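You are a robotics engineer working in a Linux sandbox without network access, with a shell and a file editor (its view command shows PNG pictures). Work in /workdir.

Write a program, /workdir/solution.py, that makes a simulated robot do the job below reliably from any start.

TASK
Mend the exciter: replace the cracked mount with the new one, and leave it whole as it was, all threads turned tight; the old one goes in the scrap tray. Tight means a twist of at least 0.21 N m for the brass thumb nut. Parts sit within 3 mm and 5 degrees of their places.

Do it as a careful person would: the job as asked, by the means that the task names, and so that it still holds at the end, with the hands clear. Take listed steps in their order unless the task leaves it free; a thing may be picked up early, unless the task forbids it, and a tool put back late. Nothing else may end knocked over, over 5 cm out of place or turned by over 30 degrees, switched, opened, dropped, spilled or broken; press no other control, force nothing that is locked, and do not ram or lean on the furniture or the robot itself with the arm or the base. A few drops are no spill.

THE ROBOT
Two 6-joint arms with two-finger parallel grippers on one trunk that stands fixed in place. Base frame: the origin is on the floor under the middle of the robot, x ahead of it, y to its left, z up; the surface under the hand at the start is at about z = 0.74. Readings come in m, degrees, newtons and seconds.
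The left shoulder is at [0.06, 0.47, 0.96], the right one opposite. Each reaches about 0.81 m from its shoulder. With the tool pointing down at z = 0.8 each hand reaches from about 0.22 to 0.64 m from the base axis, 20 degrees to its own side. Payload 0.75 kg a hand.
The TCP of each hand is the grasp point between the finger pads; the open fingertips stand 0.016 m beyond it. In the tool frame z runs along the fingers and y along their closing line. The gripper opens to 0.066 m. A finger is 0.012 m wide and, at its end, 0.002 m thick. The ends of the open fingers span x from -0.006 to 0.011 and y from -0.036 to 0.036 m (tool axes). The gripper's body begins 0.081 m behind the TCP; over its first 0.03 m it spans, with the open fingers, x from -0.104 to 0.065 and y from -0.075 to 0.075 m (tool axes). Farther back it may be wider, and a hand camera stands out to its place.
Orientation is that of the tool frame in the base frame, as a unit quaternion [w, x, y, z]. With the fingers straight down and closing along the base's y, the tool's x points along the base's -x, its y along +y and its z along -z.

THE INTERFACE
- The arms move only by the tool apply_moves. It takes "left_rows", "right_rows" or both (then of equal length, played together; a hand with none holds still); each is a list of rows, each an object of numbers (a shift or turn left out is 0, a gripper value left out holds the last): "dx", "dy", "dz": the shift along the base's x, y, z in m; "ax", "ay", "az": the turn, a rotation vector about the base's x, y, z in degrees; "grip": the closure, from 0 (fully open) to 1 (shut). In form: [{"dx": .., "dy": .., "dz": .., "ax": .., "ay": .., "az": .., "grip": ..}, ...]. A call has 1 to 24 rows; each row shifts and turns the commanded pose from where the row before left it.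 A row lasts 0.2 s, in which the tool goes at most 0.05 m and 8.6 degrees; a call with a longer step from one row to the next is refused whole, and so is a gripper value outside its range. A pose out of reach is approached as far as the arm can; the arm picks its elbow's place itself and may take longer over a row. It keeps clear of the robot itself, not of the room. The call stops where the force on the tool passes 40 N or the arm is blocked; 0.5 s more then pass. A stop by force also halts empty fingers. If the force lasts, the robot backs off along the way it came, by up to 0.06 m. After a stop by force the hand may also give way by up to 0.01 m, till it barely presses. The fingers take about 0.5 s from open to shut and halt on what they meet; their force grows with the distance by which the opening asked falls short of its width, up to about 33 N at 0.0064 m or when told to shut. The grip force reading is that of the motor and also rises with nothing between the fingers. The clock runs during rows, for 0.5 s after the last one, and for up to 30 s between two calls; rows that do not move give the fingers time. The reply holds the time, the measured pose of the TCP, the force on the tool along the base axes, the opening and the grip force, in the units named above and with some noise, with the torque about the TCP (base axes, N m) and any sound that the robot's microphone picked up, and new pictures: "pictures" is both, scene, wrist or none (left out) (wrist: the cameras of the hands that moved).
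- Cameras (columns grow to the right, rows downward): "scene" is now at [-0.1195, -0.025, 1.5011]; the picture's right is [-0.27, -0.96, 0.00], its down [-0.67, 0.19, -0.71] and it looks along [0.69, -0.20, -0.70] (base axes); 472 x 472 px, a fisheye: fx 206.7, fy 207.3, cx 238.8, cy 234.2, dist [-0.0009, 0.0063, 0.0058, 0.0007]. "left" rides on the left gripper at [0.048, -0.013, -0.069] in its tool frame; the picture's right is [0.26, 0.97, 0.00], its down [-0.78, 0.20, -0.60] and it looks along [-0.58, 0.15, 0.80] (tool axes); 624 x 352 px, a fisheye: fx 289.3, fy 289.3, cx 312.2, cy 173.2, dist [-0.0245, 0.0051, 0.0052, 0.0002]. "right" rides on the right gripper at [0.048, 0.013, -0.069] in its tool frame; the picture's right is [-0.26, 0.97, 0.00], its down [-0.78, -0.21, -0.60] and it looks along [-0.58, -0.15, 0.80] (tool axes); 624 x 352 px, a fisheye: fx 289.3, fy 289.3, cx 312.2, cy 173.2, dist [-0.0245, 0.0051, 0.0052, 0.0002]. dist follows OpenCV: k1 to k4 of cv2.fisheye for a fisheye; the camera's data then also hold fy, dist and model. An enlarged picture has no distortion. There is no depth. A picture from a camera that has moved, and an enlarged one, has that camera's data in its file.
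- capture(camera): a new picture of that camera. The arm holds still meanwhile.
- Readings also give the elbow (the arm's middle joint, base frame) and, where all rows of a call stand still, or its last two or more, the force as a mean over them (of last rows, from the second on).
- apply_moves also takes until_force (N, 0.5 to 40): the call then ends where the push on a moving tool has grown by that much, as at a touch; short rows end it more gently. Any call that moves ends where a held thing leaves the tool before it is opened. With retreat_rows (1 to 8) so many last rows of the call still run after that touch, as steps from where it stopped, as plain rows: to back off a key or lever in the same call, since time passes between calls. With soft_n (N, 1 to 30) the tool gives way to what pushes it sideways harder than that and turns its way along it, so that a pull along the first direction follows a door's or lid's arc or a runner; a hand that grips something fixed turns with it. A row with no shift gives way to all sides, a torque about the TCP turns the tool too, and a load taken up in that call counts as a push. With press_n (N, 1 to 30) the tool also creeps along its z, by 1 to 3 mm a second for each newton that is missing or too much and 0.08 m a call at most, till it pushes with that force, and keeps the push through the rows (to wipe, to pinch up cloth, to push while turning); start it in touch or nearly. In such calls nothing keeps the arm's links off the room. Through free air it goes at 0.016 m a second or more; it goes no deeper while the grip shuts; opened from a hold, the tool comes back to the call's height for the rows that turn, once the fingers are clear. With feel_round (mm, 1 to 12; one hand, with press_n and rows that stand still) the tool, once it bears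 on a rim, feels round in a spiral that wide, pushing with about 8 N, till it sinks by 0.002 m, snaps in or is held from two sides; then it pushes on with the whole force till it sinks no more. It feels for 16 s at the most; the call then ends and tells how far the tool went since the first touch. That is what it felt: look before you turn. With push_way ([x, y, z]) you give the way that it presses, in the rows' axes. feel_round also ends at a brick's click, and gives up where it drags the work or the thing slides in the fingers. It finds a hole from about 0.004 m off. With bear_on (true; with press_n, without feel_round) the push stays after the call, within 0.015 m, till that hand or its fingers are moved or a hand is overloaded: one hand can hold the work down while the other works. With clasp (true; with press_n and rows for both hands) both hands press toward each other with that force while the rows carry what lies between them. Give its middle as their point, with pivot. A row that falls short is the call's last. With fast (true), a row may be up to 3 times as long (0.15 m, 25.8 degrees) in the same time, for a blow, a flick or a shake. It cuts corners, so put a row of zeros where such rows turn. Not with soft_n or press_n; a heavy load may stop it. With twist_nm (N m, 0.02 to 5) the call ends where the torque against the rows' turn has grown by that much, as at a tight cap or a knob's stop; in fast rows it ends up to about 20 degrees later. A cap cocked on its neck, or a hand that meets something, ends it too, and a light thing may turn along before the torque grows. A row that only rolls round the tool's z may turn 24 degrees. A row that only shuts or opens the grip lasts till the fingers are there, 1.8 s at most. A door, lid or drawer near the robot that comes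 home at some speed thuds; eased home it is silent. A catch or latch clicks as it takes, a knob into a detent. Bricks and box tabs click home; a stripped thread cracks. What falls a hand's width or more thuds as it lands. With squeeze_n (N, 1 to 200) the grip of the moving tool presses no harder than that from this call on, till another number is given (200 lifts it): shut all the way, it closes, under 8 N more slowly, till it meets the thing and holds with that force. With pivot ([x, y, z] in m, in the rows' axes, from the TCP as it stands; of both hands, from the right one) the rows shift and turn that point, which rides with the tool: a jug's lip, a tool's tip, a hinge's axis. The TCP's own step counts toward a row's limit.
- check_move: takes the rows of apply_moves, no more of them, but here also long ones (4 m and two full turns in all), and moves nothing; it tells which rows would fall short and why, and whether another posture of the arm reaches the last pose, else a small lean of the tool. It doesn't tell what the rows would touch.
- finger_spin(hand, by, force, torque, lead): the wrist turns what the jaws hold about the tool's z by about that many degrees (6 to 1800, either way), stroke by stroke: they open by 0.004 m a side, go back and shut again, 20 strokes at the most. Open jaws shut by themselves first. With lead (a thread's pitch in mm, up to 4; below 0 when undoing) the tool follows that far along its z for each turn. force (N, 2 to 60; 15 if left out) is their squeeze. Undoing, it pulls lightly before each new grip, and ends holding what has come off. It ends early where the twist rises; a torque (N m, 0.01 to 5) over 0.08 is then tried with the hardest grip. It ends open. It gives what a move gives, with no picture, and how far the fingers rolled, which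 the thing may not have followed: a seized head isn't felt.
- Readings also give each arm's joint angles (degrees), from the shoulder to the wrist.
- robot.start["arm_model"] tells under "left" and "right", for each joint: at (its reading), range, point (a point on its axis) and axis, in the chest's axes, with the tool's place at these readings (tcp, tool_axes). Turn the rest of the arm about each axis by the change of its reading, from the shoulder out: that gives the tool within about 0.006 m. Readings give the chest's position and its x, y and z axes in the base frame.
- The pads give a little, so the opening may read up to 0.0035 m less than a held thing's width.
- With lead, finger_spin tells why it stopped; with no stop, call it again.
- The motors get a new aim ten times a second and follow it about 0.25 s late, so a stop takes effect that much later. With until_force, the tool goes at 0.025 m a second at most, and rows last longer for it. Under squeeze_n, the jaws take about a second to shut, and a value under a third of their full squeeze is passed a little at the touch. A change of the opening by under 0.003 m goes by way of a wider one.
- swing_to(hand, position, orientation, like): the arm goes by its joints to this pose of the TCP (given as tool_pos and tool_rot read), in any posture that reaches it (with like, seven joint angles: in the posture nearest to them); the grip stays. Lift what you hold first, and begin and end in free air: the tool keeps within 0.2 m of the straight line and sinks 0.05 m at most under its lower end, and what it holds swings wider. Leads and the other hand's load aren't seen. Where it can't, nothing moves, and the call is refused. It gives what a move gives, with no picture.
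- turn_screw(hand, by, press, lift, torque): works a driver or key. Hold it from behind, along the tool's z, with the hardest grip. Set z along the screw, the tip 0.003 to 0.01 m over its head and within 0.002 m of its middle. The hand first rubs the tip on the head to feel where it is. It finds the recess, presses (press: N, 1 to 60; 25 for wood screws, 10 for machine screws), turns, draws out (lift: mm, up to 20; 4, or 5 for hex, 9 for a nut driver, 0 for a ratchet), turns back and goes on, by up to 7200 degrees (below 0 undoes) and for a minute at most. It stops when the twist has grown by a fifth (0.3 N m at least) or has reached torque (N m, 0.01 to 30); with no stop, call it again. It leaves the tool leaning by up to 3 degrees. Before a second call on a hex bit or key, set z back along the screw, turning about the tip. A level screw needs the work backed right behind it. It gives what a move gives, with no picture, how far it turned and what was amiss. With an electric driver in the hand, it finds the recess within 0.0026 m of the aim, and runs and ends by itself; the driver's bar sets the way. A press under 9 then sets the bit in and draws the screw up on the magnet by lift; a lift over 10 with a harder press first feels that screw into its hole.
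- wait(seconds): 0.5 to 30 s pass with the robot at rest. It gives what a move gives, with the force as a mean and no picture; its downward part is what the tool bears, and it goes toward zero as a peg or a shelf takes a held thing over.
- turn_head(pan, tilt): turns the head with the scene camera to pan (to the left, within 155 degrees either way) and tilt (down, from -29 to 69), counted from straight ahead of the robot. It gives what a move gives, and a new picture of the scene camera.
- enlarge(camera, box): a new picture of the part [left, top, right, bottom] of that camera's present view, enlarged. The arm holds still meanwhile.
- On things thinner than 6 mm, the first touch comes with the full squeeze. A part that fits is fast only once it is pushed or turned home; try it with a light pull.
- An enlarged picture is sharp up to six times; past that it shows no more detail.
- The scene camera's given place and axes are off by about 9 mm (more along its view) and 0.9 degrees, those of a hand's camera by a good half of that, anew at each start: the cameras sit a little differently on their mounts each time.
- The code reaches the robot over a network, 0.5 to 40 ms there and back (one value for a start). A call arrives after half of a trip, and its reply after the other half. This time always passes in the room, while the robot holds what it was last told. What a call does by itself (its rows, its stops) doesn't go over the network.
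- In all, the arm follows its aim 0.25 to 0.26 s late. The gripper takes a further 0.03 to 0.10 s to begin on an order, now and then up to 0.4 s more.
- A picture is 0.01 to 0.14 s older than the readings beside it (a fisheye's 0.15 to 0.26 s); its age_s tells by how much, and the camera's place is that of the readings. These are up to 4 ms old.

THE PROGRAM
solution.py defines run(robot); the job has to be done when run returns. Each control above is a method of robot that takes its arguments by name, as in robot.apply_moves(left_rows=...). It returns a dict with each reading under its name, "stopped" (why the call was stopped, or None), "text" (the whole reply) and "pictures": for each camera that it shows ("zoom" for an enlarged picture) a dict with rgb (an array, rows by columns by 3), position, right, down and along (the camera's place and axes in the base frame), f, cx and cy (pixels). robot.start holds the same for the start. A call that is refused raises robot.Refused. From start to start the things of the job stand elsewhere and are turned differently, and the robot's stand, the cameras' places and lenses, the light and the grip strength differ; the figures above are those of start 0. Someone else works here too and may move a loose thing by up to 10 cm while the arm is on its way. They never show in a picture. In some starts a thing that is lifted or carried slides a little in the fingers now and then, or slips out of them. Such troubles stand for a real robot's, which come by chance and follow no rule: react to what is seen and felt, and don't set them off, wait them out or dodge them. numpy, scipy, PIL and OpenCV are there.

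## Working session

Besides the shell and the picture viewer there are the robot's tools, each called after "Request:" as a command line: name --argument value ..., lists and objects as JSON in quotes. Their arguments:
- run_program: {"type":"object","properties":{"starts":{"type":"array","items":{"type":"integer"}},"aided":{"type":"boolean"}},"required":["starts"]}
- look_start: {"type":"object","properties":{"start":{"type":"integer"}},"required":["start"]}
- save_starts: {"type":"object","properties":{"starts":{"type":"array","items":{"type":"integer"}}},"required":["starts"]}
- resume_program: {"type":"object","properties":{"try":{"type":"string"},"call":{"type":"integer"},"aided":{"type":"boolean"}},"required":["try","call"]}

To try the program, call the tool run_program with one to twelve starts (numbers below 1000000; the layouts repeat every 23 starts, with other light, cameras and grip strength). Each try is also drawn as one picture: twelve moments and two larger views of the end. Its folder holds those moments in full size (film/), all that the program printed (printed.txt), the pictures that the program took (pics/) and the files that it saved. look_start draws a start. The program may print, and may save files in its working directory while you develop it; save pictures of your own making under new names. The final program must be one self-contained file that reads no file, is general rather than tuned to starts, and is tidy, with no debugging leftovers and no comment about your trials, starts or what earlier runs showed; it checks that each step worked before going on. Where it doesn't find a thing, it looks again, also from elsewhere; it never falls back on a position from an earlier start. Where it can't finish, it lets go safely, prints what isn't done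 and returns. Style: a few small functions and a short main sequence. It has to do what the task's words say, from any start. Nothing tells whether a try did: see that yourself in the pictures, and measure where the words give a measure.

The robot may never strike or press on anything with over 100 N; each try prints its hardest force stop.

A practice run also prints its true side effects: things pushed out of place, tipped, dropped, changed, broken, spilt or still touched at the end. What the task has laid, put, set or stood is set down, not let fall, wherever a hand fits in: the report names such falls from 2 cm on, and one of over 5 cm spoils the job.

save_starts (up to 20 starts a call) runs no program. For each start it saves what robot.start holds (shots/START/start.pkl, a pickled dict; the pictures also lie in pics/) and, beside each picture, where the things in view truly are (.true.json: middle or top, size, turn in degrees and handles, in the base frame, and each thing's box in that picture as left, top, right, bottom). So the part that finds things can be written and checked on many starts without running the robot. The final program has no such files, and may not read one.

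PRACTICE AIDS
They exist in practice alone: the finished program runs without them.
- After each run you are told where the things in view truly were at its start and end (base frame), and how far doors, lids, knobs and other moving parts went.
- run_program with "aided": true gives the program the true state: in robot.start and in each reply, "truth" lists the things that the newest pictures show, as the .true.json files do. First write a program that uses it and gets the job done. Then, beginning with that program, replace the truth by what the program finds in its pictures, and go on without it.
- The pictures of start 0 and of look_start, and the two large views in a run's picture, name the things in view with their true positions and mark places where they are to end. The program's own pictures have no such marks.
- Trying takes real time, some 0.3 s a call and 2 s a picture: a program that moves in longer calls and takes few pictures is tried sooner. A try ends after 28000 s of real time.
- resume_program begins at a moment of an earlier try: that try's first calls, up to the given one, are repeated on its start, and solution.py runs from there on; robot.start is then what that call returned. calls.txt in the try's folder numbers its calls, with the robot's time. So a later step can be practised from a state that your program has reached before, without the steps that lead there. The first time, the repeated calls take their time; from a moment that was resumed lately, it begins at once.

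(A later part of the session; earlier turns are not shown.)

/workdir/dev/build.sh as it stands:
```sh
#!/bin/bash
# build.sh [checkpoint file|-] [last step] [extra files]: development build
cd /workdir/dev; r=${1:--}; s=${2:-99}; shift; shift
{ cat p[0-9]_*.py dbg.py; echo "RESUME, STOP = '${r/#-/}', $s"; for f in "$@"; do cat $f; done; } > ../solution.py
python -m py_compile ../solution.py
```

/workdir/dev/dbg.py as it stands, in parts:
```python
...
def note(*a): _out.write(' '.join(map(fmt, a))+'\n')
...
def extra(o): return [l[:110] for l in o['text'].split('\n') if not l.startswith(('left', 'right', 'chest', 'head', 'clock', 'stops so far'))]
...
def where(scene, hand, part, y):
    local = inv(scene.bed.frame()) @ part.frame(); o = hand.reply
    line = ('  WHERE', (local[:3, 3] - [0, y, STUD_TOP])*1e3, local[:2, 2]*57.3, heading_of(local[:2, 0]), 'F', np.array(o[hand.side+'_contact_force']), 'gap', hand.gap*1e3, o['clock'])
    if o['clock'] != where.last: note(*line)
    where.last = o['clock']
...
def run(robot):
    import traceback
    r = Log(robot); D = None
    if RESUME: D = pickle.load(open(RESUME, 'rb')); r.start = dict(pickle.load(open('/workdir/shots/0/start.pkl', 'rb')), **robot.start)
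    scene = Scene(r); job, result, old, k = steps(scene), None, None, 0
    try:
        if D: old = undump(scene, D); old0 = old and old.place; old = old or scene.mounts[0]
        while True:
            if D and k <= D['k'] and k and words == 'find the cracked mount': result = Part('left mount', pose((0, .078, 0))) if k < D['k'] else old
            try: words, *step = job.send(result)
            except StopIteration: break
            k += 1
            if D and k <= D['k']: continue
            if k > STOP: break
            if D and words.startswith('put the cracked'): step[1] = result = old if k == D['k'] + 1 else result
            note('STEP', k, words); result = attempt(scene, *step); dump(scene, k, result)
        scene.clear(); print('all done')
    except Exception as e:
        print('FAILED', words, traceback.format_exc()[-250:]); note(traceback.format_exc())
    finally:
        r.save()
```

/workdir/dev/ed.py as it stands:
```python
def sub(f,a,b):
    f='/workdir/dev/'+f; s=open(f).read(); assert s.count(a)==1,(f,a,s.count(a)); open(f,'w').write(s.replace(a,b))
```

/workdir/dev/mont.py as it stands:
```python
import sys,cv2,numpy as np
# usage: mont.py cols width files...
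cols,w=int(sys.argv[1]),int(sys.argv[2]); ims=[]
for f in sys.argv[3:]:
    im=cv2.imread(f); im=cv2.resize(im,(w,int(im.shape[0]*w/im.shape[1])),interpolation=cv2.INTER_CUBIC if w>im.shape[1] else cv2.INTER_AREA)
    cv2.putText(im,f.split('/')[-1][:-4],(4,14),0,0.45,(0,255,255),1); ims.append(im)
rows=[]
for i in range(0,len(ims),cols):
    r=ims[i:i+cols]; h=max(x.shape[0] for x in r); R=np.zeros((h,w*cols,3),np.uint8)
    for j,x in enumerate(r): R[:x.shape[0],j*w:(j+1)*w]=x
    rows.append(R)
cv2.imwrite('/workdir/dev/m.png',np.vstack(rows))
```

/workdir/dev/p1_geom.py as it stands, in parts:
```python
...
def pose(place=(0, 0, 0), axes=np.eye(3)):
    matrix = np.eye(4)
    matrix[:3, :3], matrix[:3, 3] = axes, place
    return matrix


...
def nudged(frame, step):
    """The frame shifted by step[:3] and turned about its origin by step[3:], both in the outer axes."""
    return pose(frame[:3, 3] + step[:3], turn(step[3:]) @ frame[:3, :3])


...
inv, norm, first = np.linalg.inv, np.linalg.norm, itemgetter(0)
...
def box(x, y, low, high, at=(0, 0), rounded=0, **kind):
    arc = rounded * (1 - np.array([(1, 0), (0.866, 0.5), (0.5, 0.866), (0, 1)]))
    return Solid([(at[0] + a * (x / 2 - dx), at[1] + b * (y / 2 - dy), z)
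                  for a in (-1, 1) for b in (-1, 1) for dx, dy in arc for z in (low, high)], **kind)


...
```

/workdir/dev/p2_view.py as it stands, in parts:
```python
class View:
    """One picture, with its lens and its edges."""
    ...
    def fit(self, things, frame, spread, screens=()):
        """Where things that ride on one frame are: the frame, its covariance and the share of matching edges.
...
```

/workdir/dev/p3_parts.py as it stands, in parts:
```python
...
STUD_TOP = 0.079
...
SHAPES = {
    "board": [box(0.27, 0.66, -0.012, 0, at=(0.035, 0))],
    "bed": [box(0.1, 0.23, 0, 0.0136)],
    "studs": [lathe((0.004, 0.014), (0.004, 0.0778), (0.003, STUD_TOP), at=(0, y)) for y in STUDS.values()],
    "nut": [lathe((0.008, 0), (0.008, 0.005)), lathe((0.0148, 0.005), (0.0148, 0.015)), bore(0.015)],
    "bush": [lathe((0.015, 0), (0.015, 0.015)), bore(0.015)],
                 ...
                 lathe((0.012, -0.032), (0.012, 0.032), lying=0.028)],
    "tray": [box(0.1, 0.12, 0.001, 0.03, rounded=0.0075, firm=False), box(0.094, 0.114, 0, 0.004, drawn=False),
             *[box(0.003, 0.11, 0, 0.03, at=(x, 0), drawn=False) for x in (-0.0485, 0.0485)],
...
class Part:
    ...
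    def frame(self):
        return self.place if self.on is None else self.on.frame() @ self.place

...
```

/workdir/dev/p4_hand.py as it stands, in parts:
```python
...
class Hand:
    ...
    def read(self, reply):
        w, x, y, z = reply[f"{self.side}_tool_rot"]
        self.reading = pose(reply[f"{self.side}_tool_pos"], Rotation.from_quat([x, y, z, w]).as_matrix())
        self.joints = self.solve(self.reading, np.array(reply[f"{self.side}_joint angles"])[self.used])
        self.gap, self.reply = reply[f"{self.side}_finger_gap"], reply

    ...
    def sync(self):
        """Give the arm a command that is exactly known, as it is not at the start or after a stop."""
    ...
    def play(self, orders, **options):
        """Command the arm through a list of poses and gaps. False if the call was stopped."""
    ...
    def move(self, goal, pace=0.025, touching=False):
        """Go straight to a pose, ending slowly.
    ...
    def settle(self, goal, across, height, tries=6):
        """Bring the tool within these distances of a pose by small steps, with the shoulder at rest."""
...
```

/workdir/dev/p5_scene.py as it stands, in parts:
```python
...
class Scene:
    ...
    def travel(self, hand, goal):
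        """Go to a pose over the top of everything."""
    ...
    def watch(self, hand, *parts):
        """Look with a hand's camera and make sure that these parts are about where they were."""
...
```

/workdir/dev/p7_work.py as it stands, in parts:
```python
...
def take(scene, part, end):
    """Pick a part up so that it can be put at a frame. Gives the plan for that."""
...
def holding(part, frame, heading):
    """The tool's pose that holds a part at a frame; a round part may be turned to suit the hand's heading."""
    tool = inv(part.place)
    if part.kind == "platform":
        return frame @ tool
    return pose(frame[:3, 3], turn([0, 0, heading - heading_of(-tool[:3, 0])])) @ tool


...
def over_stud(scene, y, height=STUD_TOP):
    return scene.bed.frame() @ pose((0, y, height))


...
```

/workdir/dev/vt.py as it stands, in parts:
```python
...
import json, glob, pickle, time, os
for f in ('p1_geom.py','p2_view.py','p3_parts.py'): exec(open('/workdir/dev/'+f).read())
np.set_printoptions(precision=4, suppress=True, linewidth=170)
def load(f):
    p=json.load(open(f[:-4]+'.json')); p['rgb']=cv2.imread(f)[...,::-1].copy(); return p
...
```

View /workdir/dev/m.png

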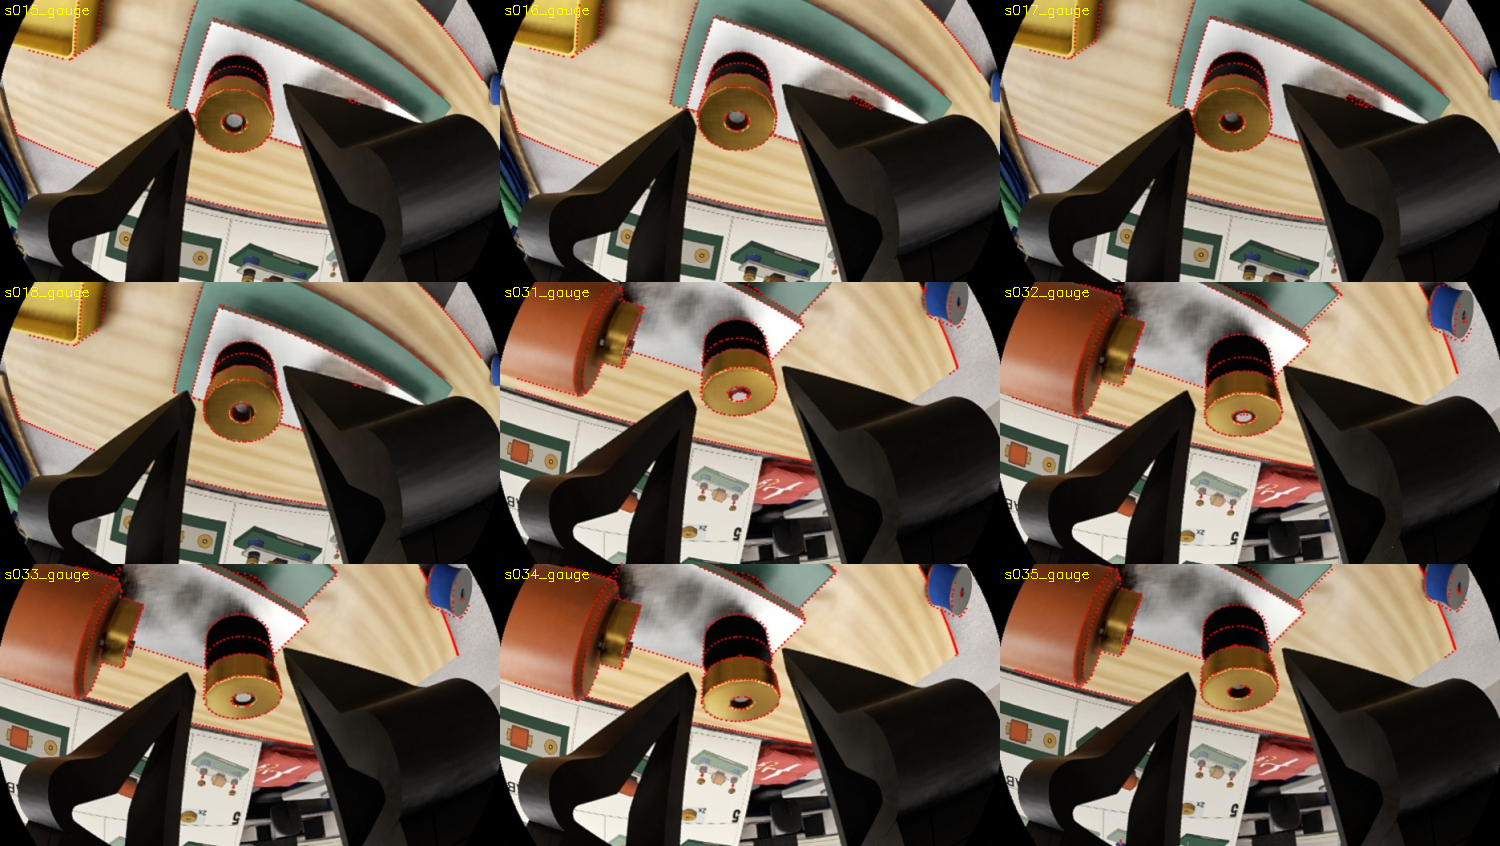

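```bash
cd /workdir; sed -n '519,620p' runs/027_start11/notes.txt | grep -v "shot\|^look" | cut -c1-190; echo; sed -n '745,782p' runs/027_start12/notes.txt | grep -v "^look" | cut -c1-190
```

```text
STEP 13 put on the new mount
PLAN new mount [0.6 78.3 78.6] 0.62 left 15 -28.69 -41.69
   mv r - short [0.0 0.3 -0.5 0.0 0.4 0.0] ways [-1.0 -1.0] dq [-8.6 -4.6] q3 96 sag [-1.7 -0.4 -0.0] fr [1.4 0.3 0.3] miss [0.8 0.5 -0.2 -0.1 0.2 -0.0] 
   mv r - short [0.2 0.1 -0.1 0.1 0.3 0.5] ways [-1.0 1.0] dq [-35.6 20.7] q3 117 sag [-1.7 -0.4 0.0] fr [1.3 0.3 0.3] miss [-1.0 1.1 -0.1 -0.0 0.3 -0.2] 
   mv l - short [-0.1 0.2 0.3 0.3 -0.2 -0.3] ways [1.0 -1.0] dq [30.9 -6.3] q3 113 sag [-1.6 -0.3 -0.1] fr [1.3 0.4 0.3] miss [-0.8 0.7 -2.6 -0.0 0.2 -0.1] 
   mv l - short [0.2 0.1 -0.1 -0.2 0.1 0.3] ways [1.0 1.0] dq [5.9 3.2] q3 116 sag [-1.6 -0.3 -0.1] fr [1.3 0.4 0.3] miss [-0.3 -0.9 -0.6 0.1 0.1 0.1] 
  locate new mount [-0.7 -0.2 -0.0 -0.0 -0.0 0.0] -> [-59.0 256.6 -0.0] 0.96
   mv l - short [-0.0 0.1 0.1 -0.1 0.0 0.2] ways [1.0 1.0] dq [4.4 0.7] q3 116 sag [-1.6 -0.3 -0.1] fr [1.3 0.4 0.3] miss [-0.5 0.9 -0.9 0.1 0.2 0.1] 
  locate new mount [0.1 0.0 -0.1 -0.0 -0.0 0.0] -> [-58.9 256.7 -0.1] 0.90
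   settle 0 [-0.1 0.6 -19.1 0.1 0.1 0.2]
   mv l - short [0.1 0.2 -0.1 0.1 0.3 -0.0] ways [1.0 1.0] dq [2.7 0.4] q3 117 sag [-1.6 -0.3 -0.0] fr [1.3 0.4 0.2] miss [-0.8 -0.2 -1.0 0.1 0.3 -0.0] 
   settle 0 [-0.8 -0.2 -1.0 0.1 0.3 -0.0]
at l tip [-58.0 256.9 13.9] z [13.4 -7.2] F [2.2 -0.3 4.5] Tz 0.01 gap 54.40 0.00 q6 -5.8 t 722.9 
shut l tip [-58.2 256.7 13.6] z [13.3 -7.1] F [-2.6 1.1 4.9] Tz 0.02 gap 36.00 32.60 q6 -5.5 t 724.2 
   mv l - short [0.1 -0.4 0.1 0.3 -0.2 -0.6] ways [-1.0 -1.0] dq [-13.6 -5.1] q3 112 sag [-1.6 -0.3 -0.1] fr [1.3 0.4 0.2] miss [-0.1 -1.3 2.6 -0.3 -0.4 -0.5] 
lifted l tip [-58.1 258.1 121.2] z [13.0 -6.7] F [0.0 1.1 -8.2] Tz 0.05 gap 36.00 33.20 q6 -3.6 t 727.5 
  locate new mount [1.0 0.5 -0.2 -0.0 -0.7 -0.1] -> [-57.6 258.4 108.4] 0.89
   mv l - short [0.0 -0.0 -0.4 0.0 0.1 -0.0] ways [1.0 -1.0] dq [26.8 -43.8] q3 67 sag [-1.7 -0.4 -0.0] fr [1.3 0.4 0.2] miss [0.8 -1.0 2.5 -0.2 -0.2 -0.1] 
   mv l S short [0.0 -0.0 0.3 -0.3 -0.5 0.4] ways [0.0 1.0] dq [0.0 1.2] q3 69 sag [-1.7 -0.3 -0.2] fr [1.3 0.5 0.3] miss [0.6 0.3 -1.1 0.5 0.3 0.3] 
  locate bed [-0.2 0.0 0.0 -0.0 0.0 -0.5] -> [0.4 0.4 -0.4] 0.80
  locate new mount [-0.1 0.0 0.1 -0.0 -0.1 -0.1] -> [-0.1 77.1 101.7] 0.92
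   mv l - short [0.2 -0.3 -0.5 0.2 0.5 -0.0] ways [1.0 1.0] dq [1.9 0.8] q3 69 sag [-1.7 -0.5 -0.0] fr [1.3 0.4 0.2] miss [-1.0 -3.1 5.0 -0.3 -0.1 -0.2] 
  locate bed [0.1 -0.1 0.0 -0.0 0.0 -0.1] -> [0.5 0.4 -0.3] 0.75
  locate new mount [-0.0 0.0 0.1 0.0 -0.1 -0.1] -> [2.0 81.9 79.6] 0.89
   settle 1 [-0.8 -0.0 -1.3 0.1 0.0 -0.0]
  WHERE [0.8 -0.0 5.3] [0.1 0.1] -12.73 F [-7.1 6.5 -3.4] gap 36.00 740.60
   mv l S short [0.1 0.4 0.6 -0.1 -0.8 0.2] ways [0.0 1.0] dq [-0.4 1.9] q3 72 sag [-1.7 -0.5 -0.0] fr [1.3 0.4 0.2] miss [-1.1 0.4 -6.7 0.9 1.1 0.2] 
  WHERE [1.7 -0.9 0.7] [-1.0 0.9] -12.93 F [6.4 -3.6 8.2] gap 36.00 742.40
  WHERE [1.9 -1.1 0.9] [-1.6 1.7] -12.78 F [8.4 -6.4 7.3] gap 36.00 745.10
  WHERE [3.7 -2.6 1.3] [-2.8 2.8] -12.85 F [9.6 -6.6 4.5] gap 36.00 747.90
  locate bed [0.1 -0.0 0.1 -0.0 0.0 0.0] -> [0.6 0.3 -0.3] 0.76
  locate new mount [0.0 -0.0 -0.2 0.1 0.2 -0.1] -> [5.7 74.8 79.9] 0.90
  WHERE [4.4 -3.4 1.1] [-3.7 3.3] -12.61 F [5.3 -5.4 1.2] gap 36.00 751.40
   mv l - short [-0.0 -0.0 0.0 0.1 -0.1 -0.0] ways [1.0 -1.0] dq [2.0 -5.8] q3 69 sag [-1.7 -0.4 -0.1] fr [1.3 0.4 0.2] miss [0.1 -0.1 0.3 -0.1 -0.0 -0.0] 
  locate bed [-0.0 -0.0 -0.0 -0.0 0.0 -0.0] -> [0.6 0.3 -0.3] 0.82
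  locate new mount [-0.0 0.0 0.0 -0.0 0.0 -0.1] -> [1.3 78.7 84.8] 0.87
   settle 0 [-0.0 -0.4 -2.1 -0.0 -0.1 0.0]
  WHERE [-0.0 0.4 6.1] [0.2 0.0] -12.86 F [-11.9 8.7 -0.7] gap 36.00 755.40
   mv l S short [0.1 0.4 0.6 -0.2 -0.8 0.4] ways [0.0 1.0] dq [-0.4 2.1] q3 72 sag [-1.7 -0.4 -0.1] fr [1.3 0.4 0.2] miss [-1.4 0.1 -6.6 1.1 1.2 0.2] 
  WHERE [2.0 -0.7 0.6] [-1.1 1.1] -13.08 F [5.8 -4.5 8.4] gap 36.00 758.10
  WHERE [2.6 -1.1 0.8] [-2.0 1.6] -12.88 F [2.7 -1.7 4.3] gap 36.00 760.80
  WHERE [3.5 -2.4 1.2] [-3.1 2.4] -12.57 F [3.3 -0.9 1.5] gap 36.00 763.60
  locate bed [-0.0 -0.0 0.0 -0.0 0.0 -0.0] -> [0.5 0.3 -0.3] 0.78
  locate new mount [0.0 0.0 -0.1 0.1 0.0 -0.1] -> [5.1 75.5 79.7] 0.90
  WHERE [3.8 -2.7 1.0] [-3.8 3.2] -12.81 F [4.0 -2.3 1.8] gap 36.00 767.00
   mv l - short [0.0 0.0 0.0 0.2 -0.0 -0.4] ways [1.0 -1.0] dq [2.1 -6.1] q3 69 sag [-1.7 -0.4 -0.1] fr [1.3 0.4 0.2] miss [-0.6 -0.6 -0.0 -0.1 0.1 -0.3] 
  locate bed [-0.0 0.0 -0.0 -0.0 0.0 0.0] -> [0.5 0.3 -0.3] 0.76
  locate new mount [-0.0 0.0 0.1 -0.0 -0.1 -0.1] -> [2.2 78.8 85.4] 0.86
   settle 1 [0.5 -0.6 -2.9 -0.2 -0.2 0.4]
  WHERE [-0.6 0.6 6.9] [0.4 -0.1] -13.52 F [1.2 -1.9 -0.5] gap 36.00 772.20
   mv l S short [0.1 0.4 0.5 0.2 -0.6 -0.1] ways [0.0 1.0] dq [-0.4 2.5] q3 72 sag [-1.7 -0.4 -0.1] fr [1.3 0.4 0.2] miss [-1.8 -0.0 -6.5 1.0 1.5 -0.1] 
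  WHERE [2.6 -0.4 0.6] [-1.4 1.0] -13.00 F [5.7 -4.1 8.1] gap 36.00 774.00
  WHERE [3.9 -1.5 0.9] [-2.3 2.0] -13.21 F [3.8 -1.8 3.0] gap 36.00 776.70
  WHERE [4.0 -1.6 1.1] [-3.0 2.6] -12.88 F [5.8 -3.4 3.8] gap 36.00 779.40
  locate bed [-0.0 0.0 -0.0 -0.0 0.0 -0.1] -> [0.5 0.3 -0.3] 0.81
  locate new mount [0.0 0.0 -0.1 0.1 0.1 -0.1] -> [6.3 75.6 79.8] 0.89
  WHERE [5.0 -2.7 1.1] [-4.1 3.2] -12.81 F [5.9 -4.4 2.7] gap 36.00 782.90
   mv l - short [0.0 0.1 -0.3 -0.0 0.4 -0.0] ways [1.0 -1.0] dq [2.0 -5.8] q3 70 sag [-1.7 -0.5 0.0] fr [1.3 0.4 0.3] miss [-0.3 -0.2 0.3 0.2 0.2 -0.1] 
  locate bed [0.1 -0.0 0.0 -0.0 0.0 -0.0] -> [0.6 0.3 -0.3] 0.73
  locate new mount [0.0 -0.0 0.0 -0.1 -0.1 -0.1] -> [1.9 78.5 84.6] 0.85
   settle 0 [-0.4 -0.3 -1.9 0.2 0.2 -0.0]
  WHERE [0.5 0.2 5.9] [-0.1 0.2] -13.09 F [-11.3 9.3 -1.8] gap 36.00 786.40
   mv l S short [0.0 0.3 0.7 -0.0 -1.2 0.3] ways [0.0 1.0] dq [-0.3 2.0] q3 72 sag [-1.7 -0.5 0.0] fr [1.3 0.4 0.3] miss [-0.1 0.2 -5.8 0.9 1.2 0.3] 
  WHERE [0.8 -0.7 -0.1] [-1.1 0.9] -13.44 F [5.0 -4.3 8.2] gap 36.00 789.00
  WHERE [0.4 0.2 -0.8] [-1.6 1.4] -13.23 F [-3.8 4.4 -0.6] gap 35.70 791.70
  WHERE [0.6 0.1 -6.5] [-2.2 1.8] -13.05 F [7.4 -4.9 -0.5] gap 35.70 794.50
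  locate bed [1.2 -0.1 -0.2 0.0 0.0 0.7] -> [1.7 0.2 -0.5] 0.88
  locate new mount [-0.1 0.0 0.1 0.1 -0.0 -0.1] -> [1.9 78.4 72.3] 0.89
  WHERE [0.2 0.2 -6.1] [-2.2 1.7] -13.88 F [7.6 -5.3 -1.7] gap 35.70 795.20
STOPPED stopped in row 10 (left hand): the force on the tool passed its limit at 40 N (the readings are from after the stop); the commanded pose is now the measured one
TROUBLE put_on the left hand was stopped in row 10 (left hand): the force on the tool passed its limit at 40 N (the readings are from after the stop); the commanded pose is now the measured 
SPOT new mount 3.16 [-40.0 240.0] 0.00
   mv l - short [0.1 0.6 1.3 -0.0 -0.2 -0.0] ways [-1.0 -1.0] dq [-4.1 -4.7] q3 69 sag [-1.6 -0.3 -0.0] fr [1.2 0.3 0.2] miss [-4.9 2.9 -13.5 1.1 1.2 -0.1] 
   mv l - short [0.1 -0.1 -0.1 -0.3 0.1 0.3] ways [-1.0 1.0] dq [-21.2 36.9] q3 105 sag [-1.6 -0.3 0.0] fr [1.3 0.3 0.2] miss [0.3 -0.7 1.7 0.1 -0.2 -0.0] 
   mv l - short [0.1 -0.0 0.0 -0.6 -0.1 0.9] ways [1.0 1.0] dq [10.0 4.5] q3 109 sag [-1.6 -0.3 -0.0] fr [1.3 0.3 0.2] miss [0.4 0.3 0.0 0.2 -0.1 0.4] 
  locate new mount [-0.7 1.0 -0.2 2.7 2.1 -0.0] -> [-41.1 241.8 19.6] 0.76

   settle 0 [-1.3 -0.2 -20.0 0.0 0.4 0.0]
   mv l - short [0.0 -0.0 0.2 -0.5 -0.0 0.4] ways [1.0 1.0] dq [2.9 0.1] q3 115 sag [-1.6 -0.3 -0.2] fr [1.4 0.3 0.2] miss [-1.0 0.9 -0.7 0.2 0.1 -0.0] 
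   settle 1 [0.3 0.4 -0.2 0.0 -0.4 0.1]
at l tip [-78.6 260.4 13.3] z [14.4 -1.9] F [-1.0 0.1 -2.3] Tz 0.01 gap 54.20 0.00 q6 6.2 t 986.4 
shut l tip [-78.4 260.9 13.4] z [14.5 -1.7] F [0.7 0.5 -0.4] Tz 0.03 gap 36.50 33.20 q6 7.1 t 987.8 
   mv l - short [0.2 0.0 -0.3 -0.4 0.1 0.6] ways [-1.0 -1.0] dq [-13.8 -4.6] q3 110 sag [-1.5 -0.3 -0.2] fr [1.4 0.3 0.3] miss [1.4 -0.9 1.5 0.2 -0.2 0.1] 
lifted l tip [-79.9 261.7 121.8] z [14.2 -1.8] F [1.0 -0.5 -6.9] Tz -0.02 gap 36.50 32.60 q6 6.1 t 991.1 
  locate new mount [0.4 0.1 -0.2 0.3 -0.4 -0.1] -> [-79.5 261.6 109.0] 0.86
  shot 85
   mv l - short [-0.0 -0.3 0.0 -0.3 -0.1 0.1] ways [1.0 -1.0] dq [23.5 -37.8] q3 73 sag [-1.6 -0.3 -0.2] fr [1.3 0.3 0.2] miss [1.1 0.6 2.7 0.1 -0.5 -0.0] 
   mv l S short [0.0 -0.1 0.4 -0.2 -0.4 -0.1] ways [0.0 1.0] dq [0.1 1.1] q3 74 sag [-1.6 -0.2 -0.3] fr [1.3 0.4 0.3] miss [-0.3 0.5 -1.4 0.4 0.3 -0.2] 
  locate bed [0.1 0.0 -0.1 -0.0 0.0 -0.3] -> [0.5 0.3 -0.3] 0.84
  locate new mount [-0.1 -0.0 0.0 -0.0 -0.0 -0.1] -> [0.9 77.2 102.0] 0.88
  shot 86
   mv l - short [-0.0 -0.2 -0.3 0.0 0.4 0.1] ways [1.0 1.0] dq [1.7 1.1] q3 75 sag [-1.7 -0.3 -0.2] fr [1.3 0.3 0.2] miss [0.5 -0.3 3.4 -0.1 -0.1 0.1] 
  locate bed [0.2 0.0 -0.1 0.0 -0.0 -0.2] -> [0.6 0.3 -0.3] 0.73
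  locate new mount [-0.0 0.0 0.1 -0.0 -0.0 -0.0] -> [-0.4 78.7 81.2] 0.89
  shot 87
   settle 1 [-0.0 -0.2 1.3 0.3 0.2 -0.2]
  WHERE [0.1 0.0 2.7] [-0.3 0.2] -18.29 F [3.9 -2.5 -0.3] gap 36.00 1003.70
   mv l S short [-0.0 -0.0 -0.1 0.1 0.1 0.1] ways [0.0 1.0] dq [0.0 2.1] q3 77 sag [-1.7 -0.3 -0.2] fr [1.3 0.3 0.2] miss [0.3 0.1 0.8 0.6 1.4 0.2] 
  WHERE [0.4 -0.4 -6.7] [-1.4 0.5] -18.63 F [7.4 -3.7 -0.4] gap 36.00 1005.20
  locate bed [-0.2 0.0 0.0 0.0 0.0 -0.1] -> [0.5 0.3 -0.3] 0.68
  locate new mount [0.0 -0.0 -0.0 -0.0 -0.0 -0.1] -> [1.2 77.8 71.6] 0.88
  shot 88
  WHERE [0.3 -0.5 -7.0] [-1.5 0.6] -18.51 F [7.0 -3.9 -0.2] gap 36.00 1006.00
STOPPED stopped in row 10 (left hand): the force on the tool passed its limit at 40 N (the readings are from after the stop); the commanded pose is now the measured one
TROUBLE put_on the left hand was stopped in row 10 (left hand): the force on the tool passed its limit at 40 N (the readings are from after the stop); the commanded pose is now the measured 
SPOT new mount 3.68 [-60.0 250.0] 0.00
   mv l - short [0.2 2.1 1.9 -0.5 -0.9 0.2] ways [-1.0 -1.0] dq [-7.7 -6.3] q3 73 sag [-1.4 -0.1 -0.4] fr [1.2 0.2 0.2] miss [-7.2 3.2 -30.9 1.7 2.6 -0.1] 
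   mv l - short [0.2 -0.3 -0.3 -0.2 0.5 0.5] ways [-1.0 1.0] dq [-16.7 33.2] q3 104 sag [-1.5 -0.1 -0.3] fr [1.2 0.2 0.2] miss [0.3 -1.2 3.3 0.1 -0.0 0.1] 
   mv l - short [-0.0 0.1 -0.3 0.1 0.3 0.3] ways [1.0 1.0] dq [9.8 4.5] q3 109 sag [-1.5 -0.2 -0.2] fr [1.2 0.2 0.2] miss [0.8 -0.3 0.3 -0.1 0.1 0.4] 
  locate new mount [-1.2 0.7 0.1 2.1 3.3 -0.0] -> [-62.5 251.6 19.5] 0.74
```

```bash
cd /workdir; python - <<'E'
import pickle,numpy as np
np.set_printoptions(precision=1,suppress=True,linewidth=170)
for s in (11,12):
    L=pickle.load(open(f'runs/027_start{s}/log.pkl','rb'))
    for i,(n,kw,o) in enumerate(L):
        if o.get('stopped') and 'force on' in o['stopped']:
            p=L[i-1][2]; print(s,i,p['left_tool_pos'],p['left_joint angles'],p['clock']); print(np.cumsum([[r.get(k,0)*(1e3 if k[0]=='d' else 1) for k in ('dx','dy','dz','ax','ay','az')] for r in kw['left_rows']],0)); print([l for l in o['text'].split('\n') if not l.startswith(('right','chest','head'))])
            for j in (1,2): print(L[i+j][0],[l for l in L[i+j][2]['text'].split('\n') if not l.startswith(('right','chest','head'))][:8])
E
```

```text
11 413 [0.4965, 0.0943, 0.856] [40.0, 38.1, 0.0, 74.6, 2.8, 47.8, -4.3] 795.2
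[[  3.6  -0.6 -13.7   0.3   0.3   0. ]
 [  3.7  -0.8 -19.6   0.5   0.5   0. ]
 [  3.9  -0.9 -25.6   0.7   0.8   0. ]
 [  4.   -1.1 -31.6   0.8   1.    0. ]
 [  4.2  -1.3 -37.6   1.    1.2   0. ]
 [  4.3  -1.4 -43.6   1.1   1.4  -0. ]
 [  4.4  -1.6 -49.6   1.3   1.6  -0. ]
 [  4.6  -1.7 -55.6   1.5   1.9  -0. ]
 [  4.7  -1.9 -61.5   1.6   2.1  -0. ]
 [  4.8  -2.  -65.6   1.7   2.2  -0. ]
 [  4.9  -2.1 -68.2   1.8   2.3  -0. ]
 [  4.9  -2.1 -69.8   1.9   2.4  -0. ]
 [  4.9  -2.1 -70.8   1.9   2.4  -0. ]
 [  4.9  -2.1 -70.8   1.9   2.4  -0. ]]
['clock: 798.5', 'left_tool_pos: [0.5065, 0.0879, 0.8451]', 'left_tool_rot: [0.167, 0.361, 0.914, -0.077]', 'left_contact_force: [-7.3, 5.9, -0.5]', 'left_ft_torque: [-0.14, -0.23, 0.01]', 'left_finger_gap: 0.0357', 'left_gripper_force: 32.5', 'left_joint angles: [39.8, 40.5, 0.0, 72.6, 3.3, 45.9, -5.2]', 'left_elbow: [0.2479, 0.3137, 1.1497]', "left joints allow a turn about the tool's z of: [170.0, -180.0]", 'stops so far: 1, the hardest at 40 N', 'stopped in row 10 (left hand): the force on the tool passed its limit at 40 N (the readings are from after the stop); the commanded pose is now the measured one']
apply_moves ['clock: 802.2', 'left_tool_pos: [0.5118, 0.0849, 0.9071]', 'left_tool_rot: [0.18, 0.36, 0.912, -0.082]', 'left_contact_force: [0.3, 0.9, -6.9]', 'left_ft_torque: [-0.16, -0.2, 0.03]', 'left_finger_gap: 0.0357', 'left_gripper_force: 32.9', 'left_joint angles: [39.6, 36.5, 0.0, 67.9, 3.1, 53.0, -5.0]']
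swing_to ['clock: 802.9', 'left_tool_pos: [0.5117, 0.0844, 0.9071]', 'left_tool_rot: [0.181, 0.361, 0.911, -0.083]', 'left_contact_force: [8.2, -7.6, 1.6]', 'left_ft_torque: [0.2, 0.15, -0.01]', 'left_finger_gap: 0.0357', 'left_gripper_force: 32.5', 'left_joint angles: [39.6, 36.5, 0.0, 68.0, 3.3, 52.9, -5.2]']
12 501 [0.5529, 0.2134, 0.8532] [28.3, 36.4, 0.0, 77.4, -2.9, 50.3, 5.0] 1006.0
[[ -0.6   3.6 -18.5   0.5   1.3   0.5]
 [ -0.6   3.6 -24.4   0.6   1.4   0.4]
 [ -0.6   3.6 -30.3   0.6   1.6   0.4]
 [ -0.6   3.5 -36.2   0.7   1.7   0.4]
 [ -0.5   3.5 -42.1   0.7   1.8   0.4]
 [ -0.5   3.4 -47.9   0.8   2.    0.4]
 [ -0.5   3.4 -53.8   0.8   2.1   0.4]
 [  2.9   1.5 -56.    0.6   1.7   0.4]
 [  3.    1.5 -61.9   0.6   1.8   0.4]
 [  2.3  -0.  -65.9   0.7   1.9   0.1]
 [  2.3  -0.1 -68.5   0.8   1.9   0.1]
 [  2.3  -0.1 -70.    0.8   2.    0.1]
 [  2.3  -0.1 -71.    0.8   2.    0.1]
 [  2.3  -0.1 -71.    0.8   2.    0.1]]
['clock: 1009.0', 'left_tool_pos: [0.5559, 0.2125, 0.821]', 'left_tool_rot: [0.139, 0.212, 0.967, -0.019]', 'left_contact_force: [5.2, -4.3, -10.4]', 'left_ft_torque: [-0.25, -0.38, -0.03]', 'left_finger_gap: 0.0359', 'left_gripper_force: 33.4', 'left_joint angles: [28.2, 39.8, 0.0, 77.8, -3.0, 46.5, 5.2]', 'left_elbow: [0.2692, 0.356, 1.1515]', "left joints allow a turn about the tool's z of: [180.0, -170.0]", 'stops so far: 1, the hardest at 40 N', 'stopped in row 10 (left hand): the force on the tool passed its limit at 40 N (the readings are from after the stop); the commanded pose is now the measured one']
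apply_moves ['clock: 1013.5', 'left_tool_pos: [0.5636, 0.21, 0.9224]', 'left_tool_rot: [0.164, 0.205, 0.964, -0.027]', 'left_contact_force: [0.7, -1.4, -6.1]', 'left_ft_torque: [-0.08, -0.22, 0.02]', 'left_finger_gap: 0.0359', 'left_gripper_force: 32.7', 'left_joint angles: [28.1, 32.2, 0.0, 71.4, -2.6, 57.4, 5.0]']
swing_to ['clock: 1014.3', 'left_tool_pos: [0.5636, 0.2097, 0.9222]', 'left_tool_rot: [0.164, 0.205, 0.964, -0.028]', 'left_contact_force: [6.6, -3.1, 1.1]', 'left_ft_torque: [0.19, 0.23, 0.03]', 'left_finger_gap: 0.0359', 'left_gripper_force: 33.0', 'left_joint angles: [28.0, 32.2, 0.0, 71.5, -2.5, 57.3, 5.0]']
```

```bash
cd /workdir; sed -n '700,745p' runs/027_start11/notes.txt | grep -v "   mv" | cut -c1-190; echo; sed -n '889,905p' runs/027_start12/notes.txt | grep -v "   mv" | cut -c1-190; ls runs/027_start1[12]/*lost*; python dev/mont.py 2 624 $(ls runs/027_start11/*lost* | head -2) $(ls runs/027_start12/*lost* | head -1) runs/027_start5/s06[7-9]*
```

```text
STEP 14 put on the platform
PLAN platform [7.6 -4.9 78.7] 6.90 left 35 -74.77 -92.48
look left [1.7 0.7 1.1 -0.0 0.2 0.4] 0.79
  locate platform [0.6 -0.2 -0.1 -0.0 -0.0 0.2] -> [104.5 167.7 0.2] 0.94
  shot 83
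look left [0.4 0.7 0.1 0.1 0.2 0.1] 0.74
  locate platform [0.0 0.3 0.3 -0.0 0.0 -0.1] -> [104.5 168.0 0.5] 0.67
  shot 84
   settle 0 [-0.0 -0.1 -36.8 -0.1 0.0 -0.1]
   settle 1 [-0.5 -0.4 0.3 -0.2 -0.0 -0.2]
at l tip [104.9 168.5 24.2] z [8.7 -31.5] F [3.1 -1.2 -1.1] Tz 0.19 gap 55.80 0.10 q6 -83.4 t 904.3 
shut l tip [104.6 168.3 24.3] z [8.6 -31.6] F [6.2 -2.8 -0.4] Tz 0.17 gap 41.20 33.30 q6 -83.6 t 905.6 
lifted l tip [103.1 170.8 134.6] z [-1.1 -28.8] F [-12.4 4.5 -9.2] Tz 0.11 gap 41.20 33.20 q6 -60.8 t 909.0 
look left [0.1 0.3 0.2 0.0 0.2 0.1] 0.83
  locate platform [-0.1 1.0 0.6 -0.4 0.5 -0.2] -> [98.2 172.8 112.5] 0.72
  shot 85
look left [0.6 -0.2 0.3 0.1 -0.1 0.2] 0.93
  locate bed [0.0 0.0 0.0 0.0 0.0 0.0] -> [7.8 -4.9 -0.3] 0.00
  locate bed [0.0 0.0 0.0 0.0 0.0 0.0] -> [7.8 -4.9 -0.3] 0.00
  shot 86
TROUBLE put_on the bed is not where it was
SPOT platform 24.16 [100.0 120.0] 30.00
look left [-0.3 -1.2 -0.7 -0.0 0.1 -0.1] 0.76
  locate platform [0.3 -0.2 -0.1 -0.0 -0.3 0.1] -> [95.1 121.9 14.7] 0.69
  shot 87
down l tip [102.0 117.3 24.7] z [14.4 -28.1] F [12.3 -4.0 -0.4] Tz -0.06 gap 41.20 33.40 q6 -59.2 t 928.5 
  part [0.9 -2.1 1.5] 2.36
look left [0.4 0.5 -0.3 -0.1 0.1 -0.1] 0.78
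  locate platform [1.1 -0.8 0.0 -0.0 0.0 -0.2] -> [102.0 117.1 0.0] 0.78
  shot 88
  seek bed 0.19 0.88 [9.0 -5.1 0.0] 0.01

lifted l tip [78.5 182.2 129.1] z [7.9 -18.7] F [-8.0 2.2 -8.7] Tz 0.04 gap 41.20 33.30 q6 -33.7 t 1137.4 
look left [0.2 0.7 0.4 0.1 0.1 -0.1] 0.81
  locate platform [-0.4 -0.3 0.3 -0.6 0.2 0.1] -> [73.4 182.5 107.9] 0.68
  shot 104
look left [-0.4 -0.1 1.0 -0.0 0.1 0.3] 0.97
  locate bed [0.0 0.0 0.0 0.0 0.0 0.0] -> [1.8 -0.0 -0.3] 0.00
  locate bed [0.0 0.0 0.0 0.0 0.0 0.0] -> [1.8 -0.0 -0.3] 0.00
  shot 105
TROUBLE put_on the bed is not where it was
SPOT platform 19.05 [80.0 180.0] 45.00
look left [-0.3 -0.3 -0.5 -0.0 -0.1 0.2] 0.86
  locate platform [0.2 0.1 -0.0 0.1 -0.3 0.1] -> [76.4 180.8 18.7] 0.63
  shot 106
runs/027_start11/s086_lost.jpg
runs/027_start11/s093_lost.jpg
runs/027_start11/s100_lost.jpg
runs/027_start11/s107_lost.jpg
runs/027_start11/s114_lost.jpg
runs/027_start12/s105_lost.jpg
runs/027_start12/s112_lost.jpg
runs/027_start12/s119_lost.jpg
runs/027_start12/s126_lost.jpg
```

View /workdir/dev/m.png

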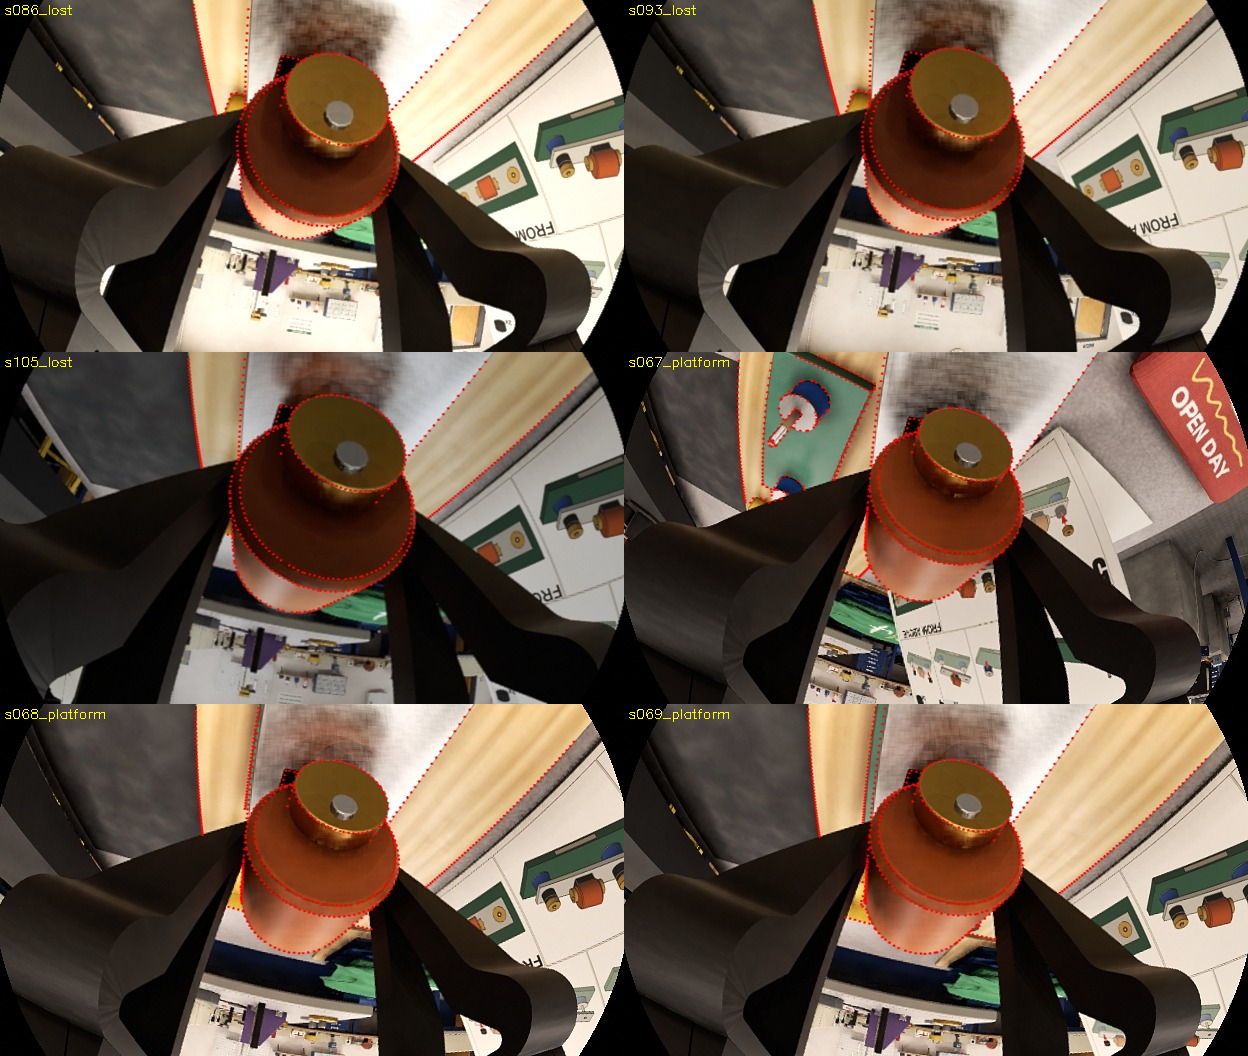

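```bash
cd /workdir; for s in 0 12 5 11; do awk '/STEP 2/,/STEP 3/' runs/027_start$s/notes.txt | grep -v "   mv" | awk '$1!="seek" || $3>0.25' | head -24 | cut -c1-150; done; python dev/mont.py 3 472 runs/027_start12/s002* runs/027_start0/s002* $(ls runs/027_start0/*found* | head -1)
```

```text
STEP 2 find the tray
  shot 1
  seek tray 0.36 0.47 [-28.0 -245.4 0.0] 0.00
  seek tray 0.51 0.65 [-25.1 -245.4 0.0] 0.01
  seek tray 0.53 0.67 [-25.1 -245.4 0.0] 0.01
  seek tray 0.63 0.66 [-25.1 -245.4 0.0] 0.01
  shot 2
  shot 3
cal left 0.81
look left [-2.1 4.5 8.5 1.2 -1.6 -0.6] 0.79
look left [0.4 -0.5 -0.1 -0.2 -0.1 0.1] 0.79
  shot 4
look left [0.1 0.1 0.0 -0.0 0.1 0.2] 0.79
  shot 5
look left [-0.0 -0.7 0.6 0.1 -0.0 0.0] 0.86
  shot 6
look left [0.5 -0.1 0.3 -0.0 -0.0 -0.1] 0.85
  shot 7
look left [-0.4 -0.3 0.6 0.1 -0.0 0.1] 0.92
  shot 8
cal right 0.85
look right [-0.7 -0.3 7.9 -3.9 -1.3 -0.6] 0.87
look right [3.2 -0.1 -1.5 -0.1 -0.2 -0.0] 0.70
  seek tray 0.39 0.67 [-26.6 -254.2 -4.7] 12.64
STEP 2 find the tray
  shot 1
  seek tray 0.38 0.60 [-24.3 -235.7 -6.9] 10.46
  seek tray 0.45 0.67 [-27.8 -245.5 0.0] 0.01
  seek tray 0.49 0.67 [-27.8 -245.5 0.0] 0.01
  seek tray 0.63 0.67 [-27.8 -245.5 0.0] 0.01
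  shot 2
  shot 3
cal left 0.74
look left [-0.7 13.4 -3.1 -1.6 1.1 -2.2] 0.83
look left [-2.8 -0.5 -0.3 -0.1 0.3 -0.0] 0.82
  shot 4
look left [0.7 0.1 0.2 -0.0 0.2 0.2] 0.80
  shot 5
look left [0.5 0.3 0.1 0.1 0.1 -0.1] 0.81
  shot 6
look left [-0.0 -0.5 -0.1 -0.0 -0.1 -0.0] 0.73
  shot 7
look left [0.0 0.3 -0.2 -0.1 0.1 -0.0] 0.89
  shot 8
cal right 0.72
look right [0.7 9.1 -2.9 1.0 1.3 -3.1] 0.80
look right [0.7 1.0 0.0 0.0 -0.2 -0.1] 0.78
  seek tray 0.42 0.58 [-24.9 -250.6 -4.8] 13.33
STEP 2 find the tray
  shot 1
  seek tray 0.35 0.64 [-34.6 -236.0 4.0] 12.27
  seek tray 0.49 0.69 [-24.9 -245.3 0.1] 0.01
  seek tray 0.54 0.69 [-24.9 -245.3 0.1] 0.01
  seek tray 0.64 0.69 [-24.9 -245.3 0.1] 0.01
  shot 2
CHECKPOINT 2 calls 8 t None
STEP 3 find the new mount
STEP 2 find the tray
  shot 1
  seek tray 0.36 0.34 [-39.3 -234.3 -0.0] 0.00
  seek tray 0.51 0.69 [-25.1 -245.4 0.0] 0.01
  seek tray 0.52 0.70 [-25.1 -245.4 0.0] 0.01
  seek tray 0.62 0.70 [-25.1 -245.4 0.0] 0.01
  shot 2
CHECKPOINT 2 calls 8 t None
STEP 3 find the new mount
```

View /workdir/dev/m.png

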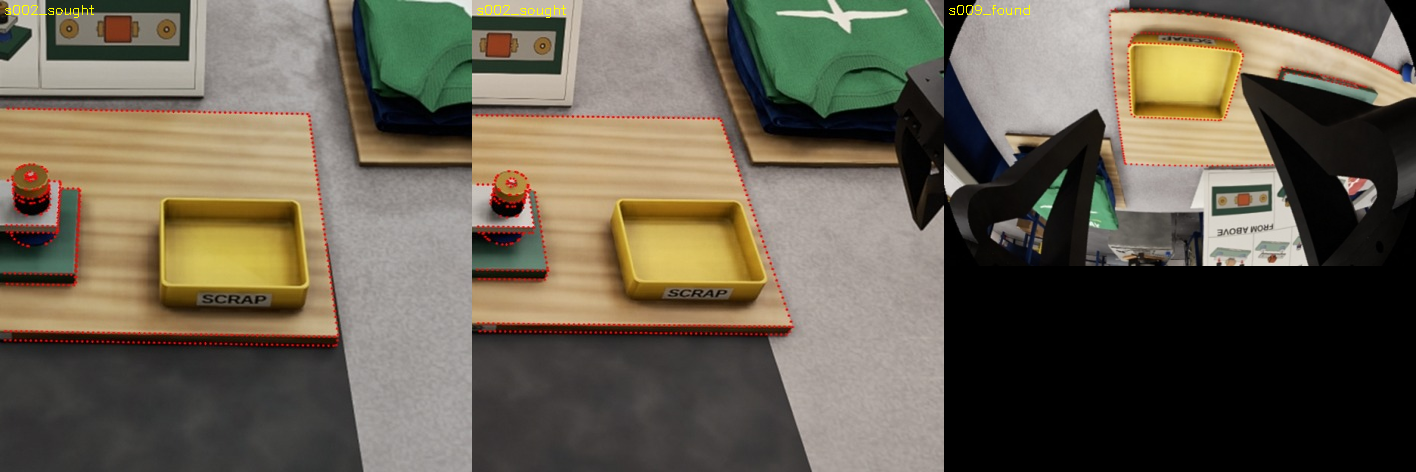

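```bash
cd /workdir/dev; export OMP_NUM_THREADS=1 OPENBLAS_NUM_THREADS=1
python - <<'E'
from ed import sub
sub('p3_parts.py','box(0.1, 0.12, 0.001, 0.03, rounded','box(0.1, 0.12, 0.0297, 0.03, rounded')
sub('dbg.py',"""        while True:
            if D and k""","""        if 'experiment' in globals(): words = 'experiment'; return experiment(scene)
        while True:
            if D and k""")
E
cat > t15.py <<'E'
exec(open('vt.py').read())
for s in (0,5,11,12):
    D=pickle.load(open(f'../runs/026_start{s}/ck01.ck','rb'))
    v=View(load(f'../runs/026_start{s}/pics/010_zoom.png')); v.pose=D['head']@v.pose
    things=[(SHAPES['board'],pose()),(SHAPES['bed'],pose())]
    f,_,sh=v.fit(things,pose(),[.002]*3+[.2]*3); v.pose=inv(f)@v.pose
    f,_,sh=v.fit([(SHAPES['tray'],pose())],pose((-.028,-.243,0)),[.003,.003,.0003,.05,.05,1]); print(f[:3,3],sh)
E
python t15.py; grep CHECK ../runs/027_start11/notes.txt | tail -3; python - <<'E'
import pickle
s=pickle.load(open('/workdir/shots/0/start.pkl','rb')); print(s['arm_model']['left']['range'],s['arm_model']['right']['range'])
E
cat > x4.py <<'E'

def experiment(scene):
    part, y = scene.spare, 0.078
    way = take(scene, part, over_stud(scene, y)); hand = way.hand
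    goal = lambda h: holding(part, over_stud(scene, y, h), way.put)
    def w(tag): where.last = 0; note(tag, extra(hand.reply)); where(scene, hand, part, y)
    rng = np.random.default_rng(1)
    D = [0, 0, -1]
    for k, opt in enumerate([dict(press_n=4), dict(press_n=4, soft_n=2), dict(press_n=8), dict(press_n=2), dict(press_n=4), dict(press_n=4, soft_n=2), dict(press_n=4), dict(press_n=4)]):
        try:
            note('TRIAL', k, opt)
            scene.travel(hand, goal(STUD_TOP + 0.022)); scene.watch(hand, scene.bed, part)
            hand.move(goal(STUD_TOP + 0.006)); scene.watch(hand, scene.bed, part)
            a = rng.uniform(0, 6.28); err = np.array([np.cos(a), np.sin(a), 0, 0, 0, 0]) * 0.002
            hand.settle(nudged(goal(STUD_TOP + 0.004), err), 0.0008, 0.003); w('above')
            hand.play([hand.order] * 2, feel_round=4, push_way=D, **opt); w('felt')
            scene.watch(hand, scene.bed, part); w('seen')
            hand.sync()
            if part.frame()[2, 3] < STUD_TOP - 0.003:
                hand.play([hand.order] * 12, push_way=D, press_n=4, soft_n=2); w('pressed')
                scene.watch(hand, scene.bed, part); w('seen'); hand.sync()
        except (Trouble, scene.robot.Refused) as e: note('TROUBLE', str(e)); hand.sync()
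E
./build.sh /workdir/runs/027_start11/ck12.ck 99 x4.py
```

```text
[-0.0249 -0.2455  0.0001] 0.9306499185641095
[-0.0248 -0.2452  0.0001] 0.9567216687305348
[-0.0249 -0.2455  0.    ] 0.9715045132051523
[-0.0248 -0.2449  0.0001] 0.959858588338974
CHECKPOINT 11 calls 307 t None
CHECKPOINT 12 calls 367 t 701.10
CHECKPOINT 13 calls 461 t 886.30
[[-175.0, 175.0], [-104.0, 70.0], [0.0, 0.0], [2.0, 178.0], [-175.0, 175.0], [-105.0, 126.0], [-175.0, 175.0]] [[-175.0, 175.0], [-104.0, 70.0], [0.0, 0.0], [2.0, 178.0], [-175.0, 175.0], [-105.0, 126.0], [-175.0, 175.0]]
```

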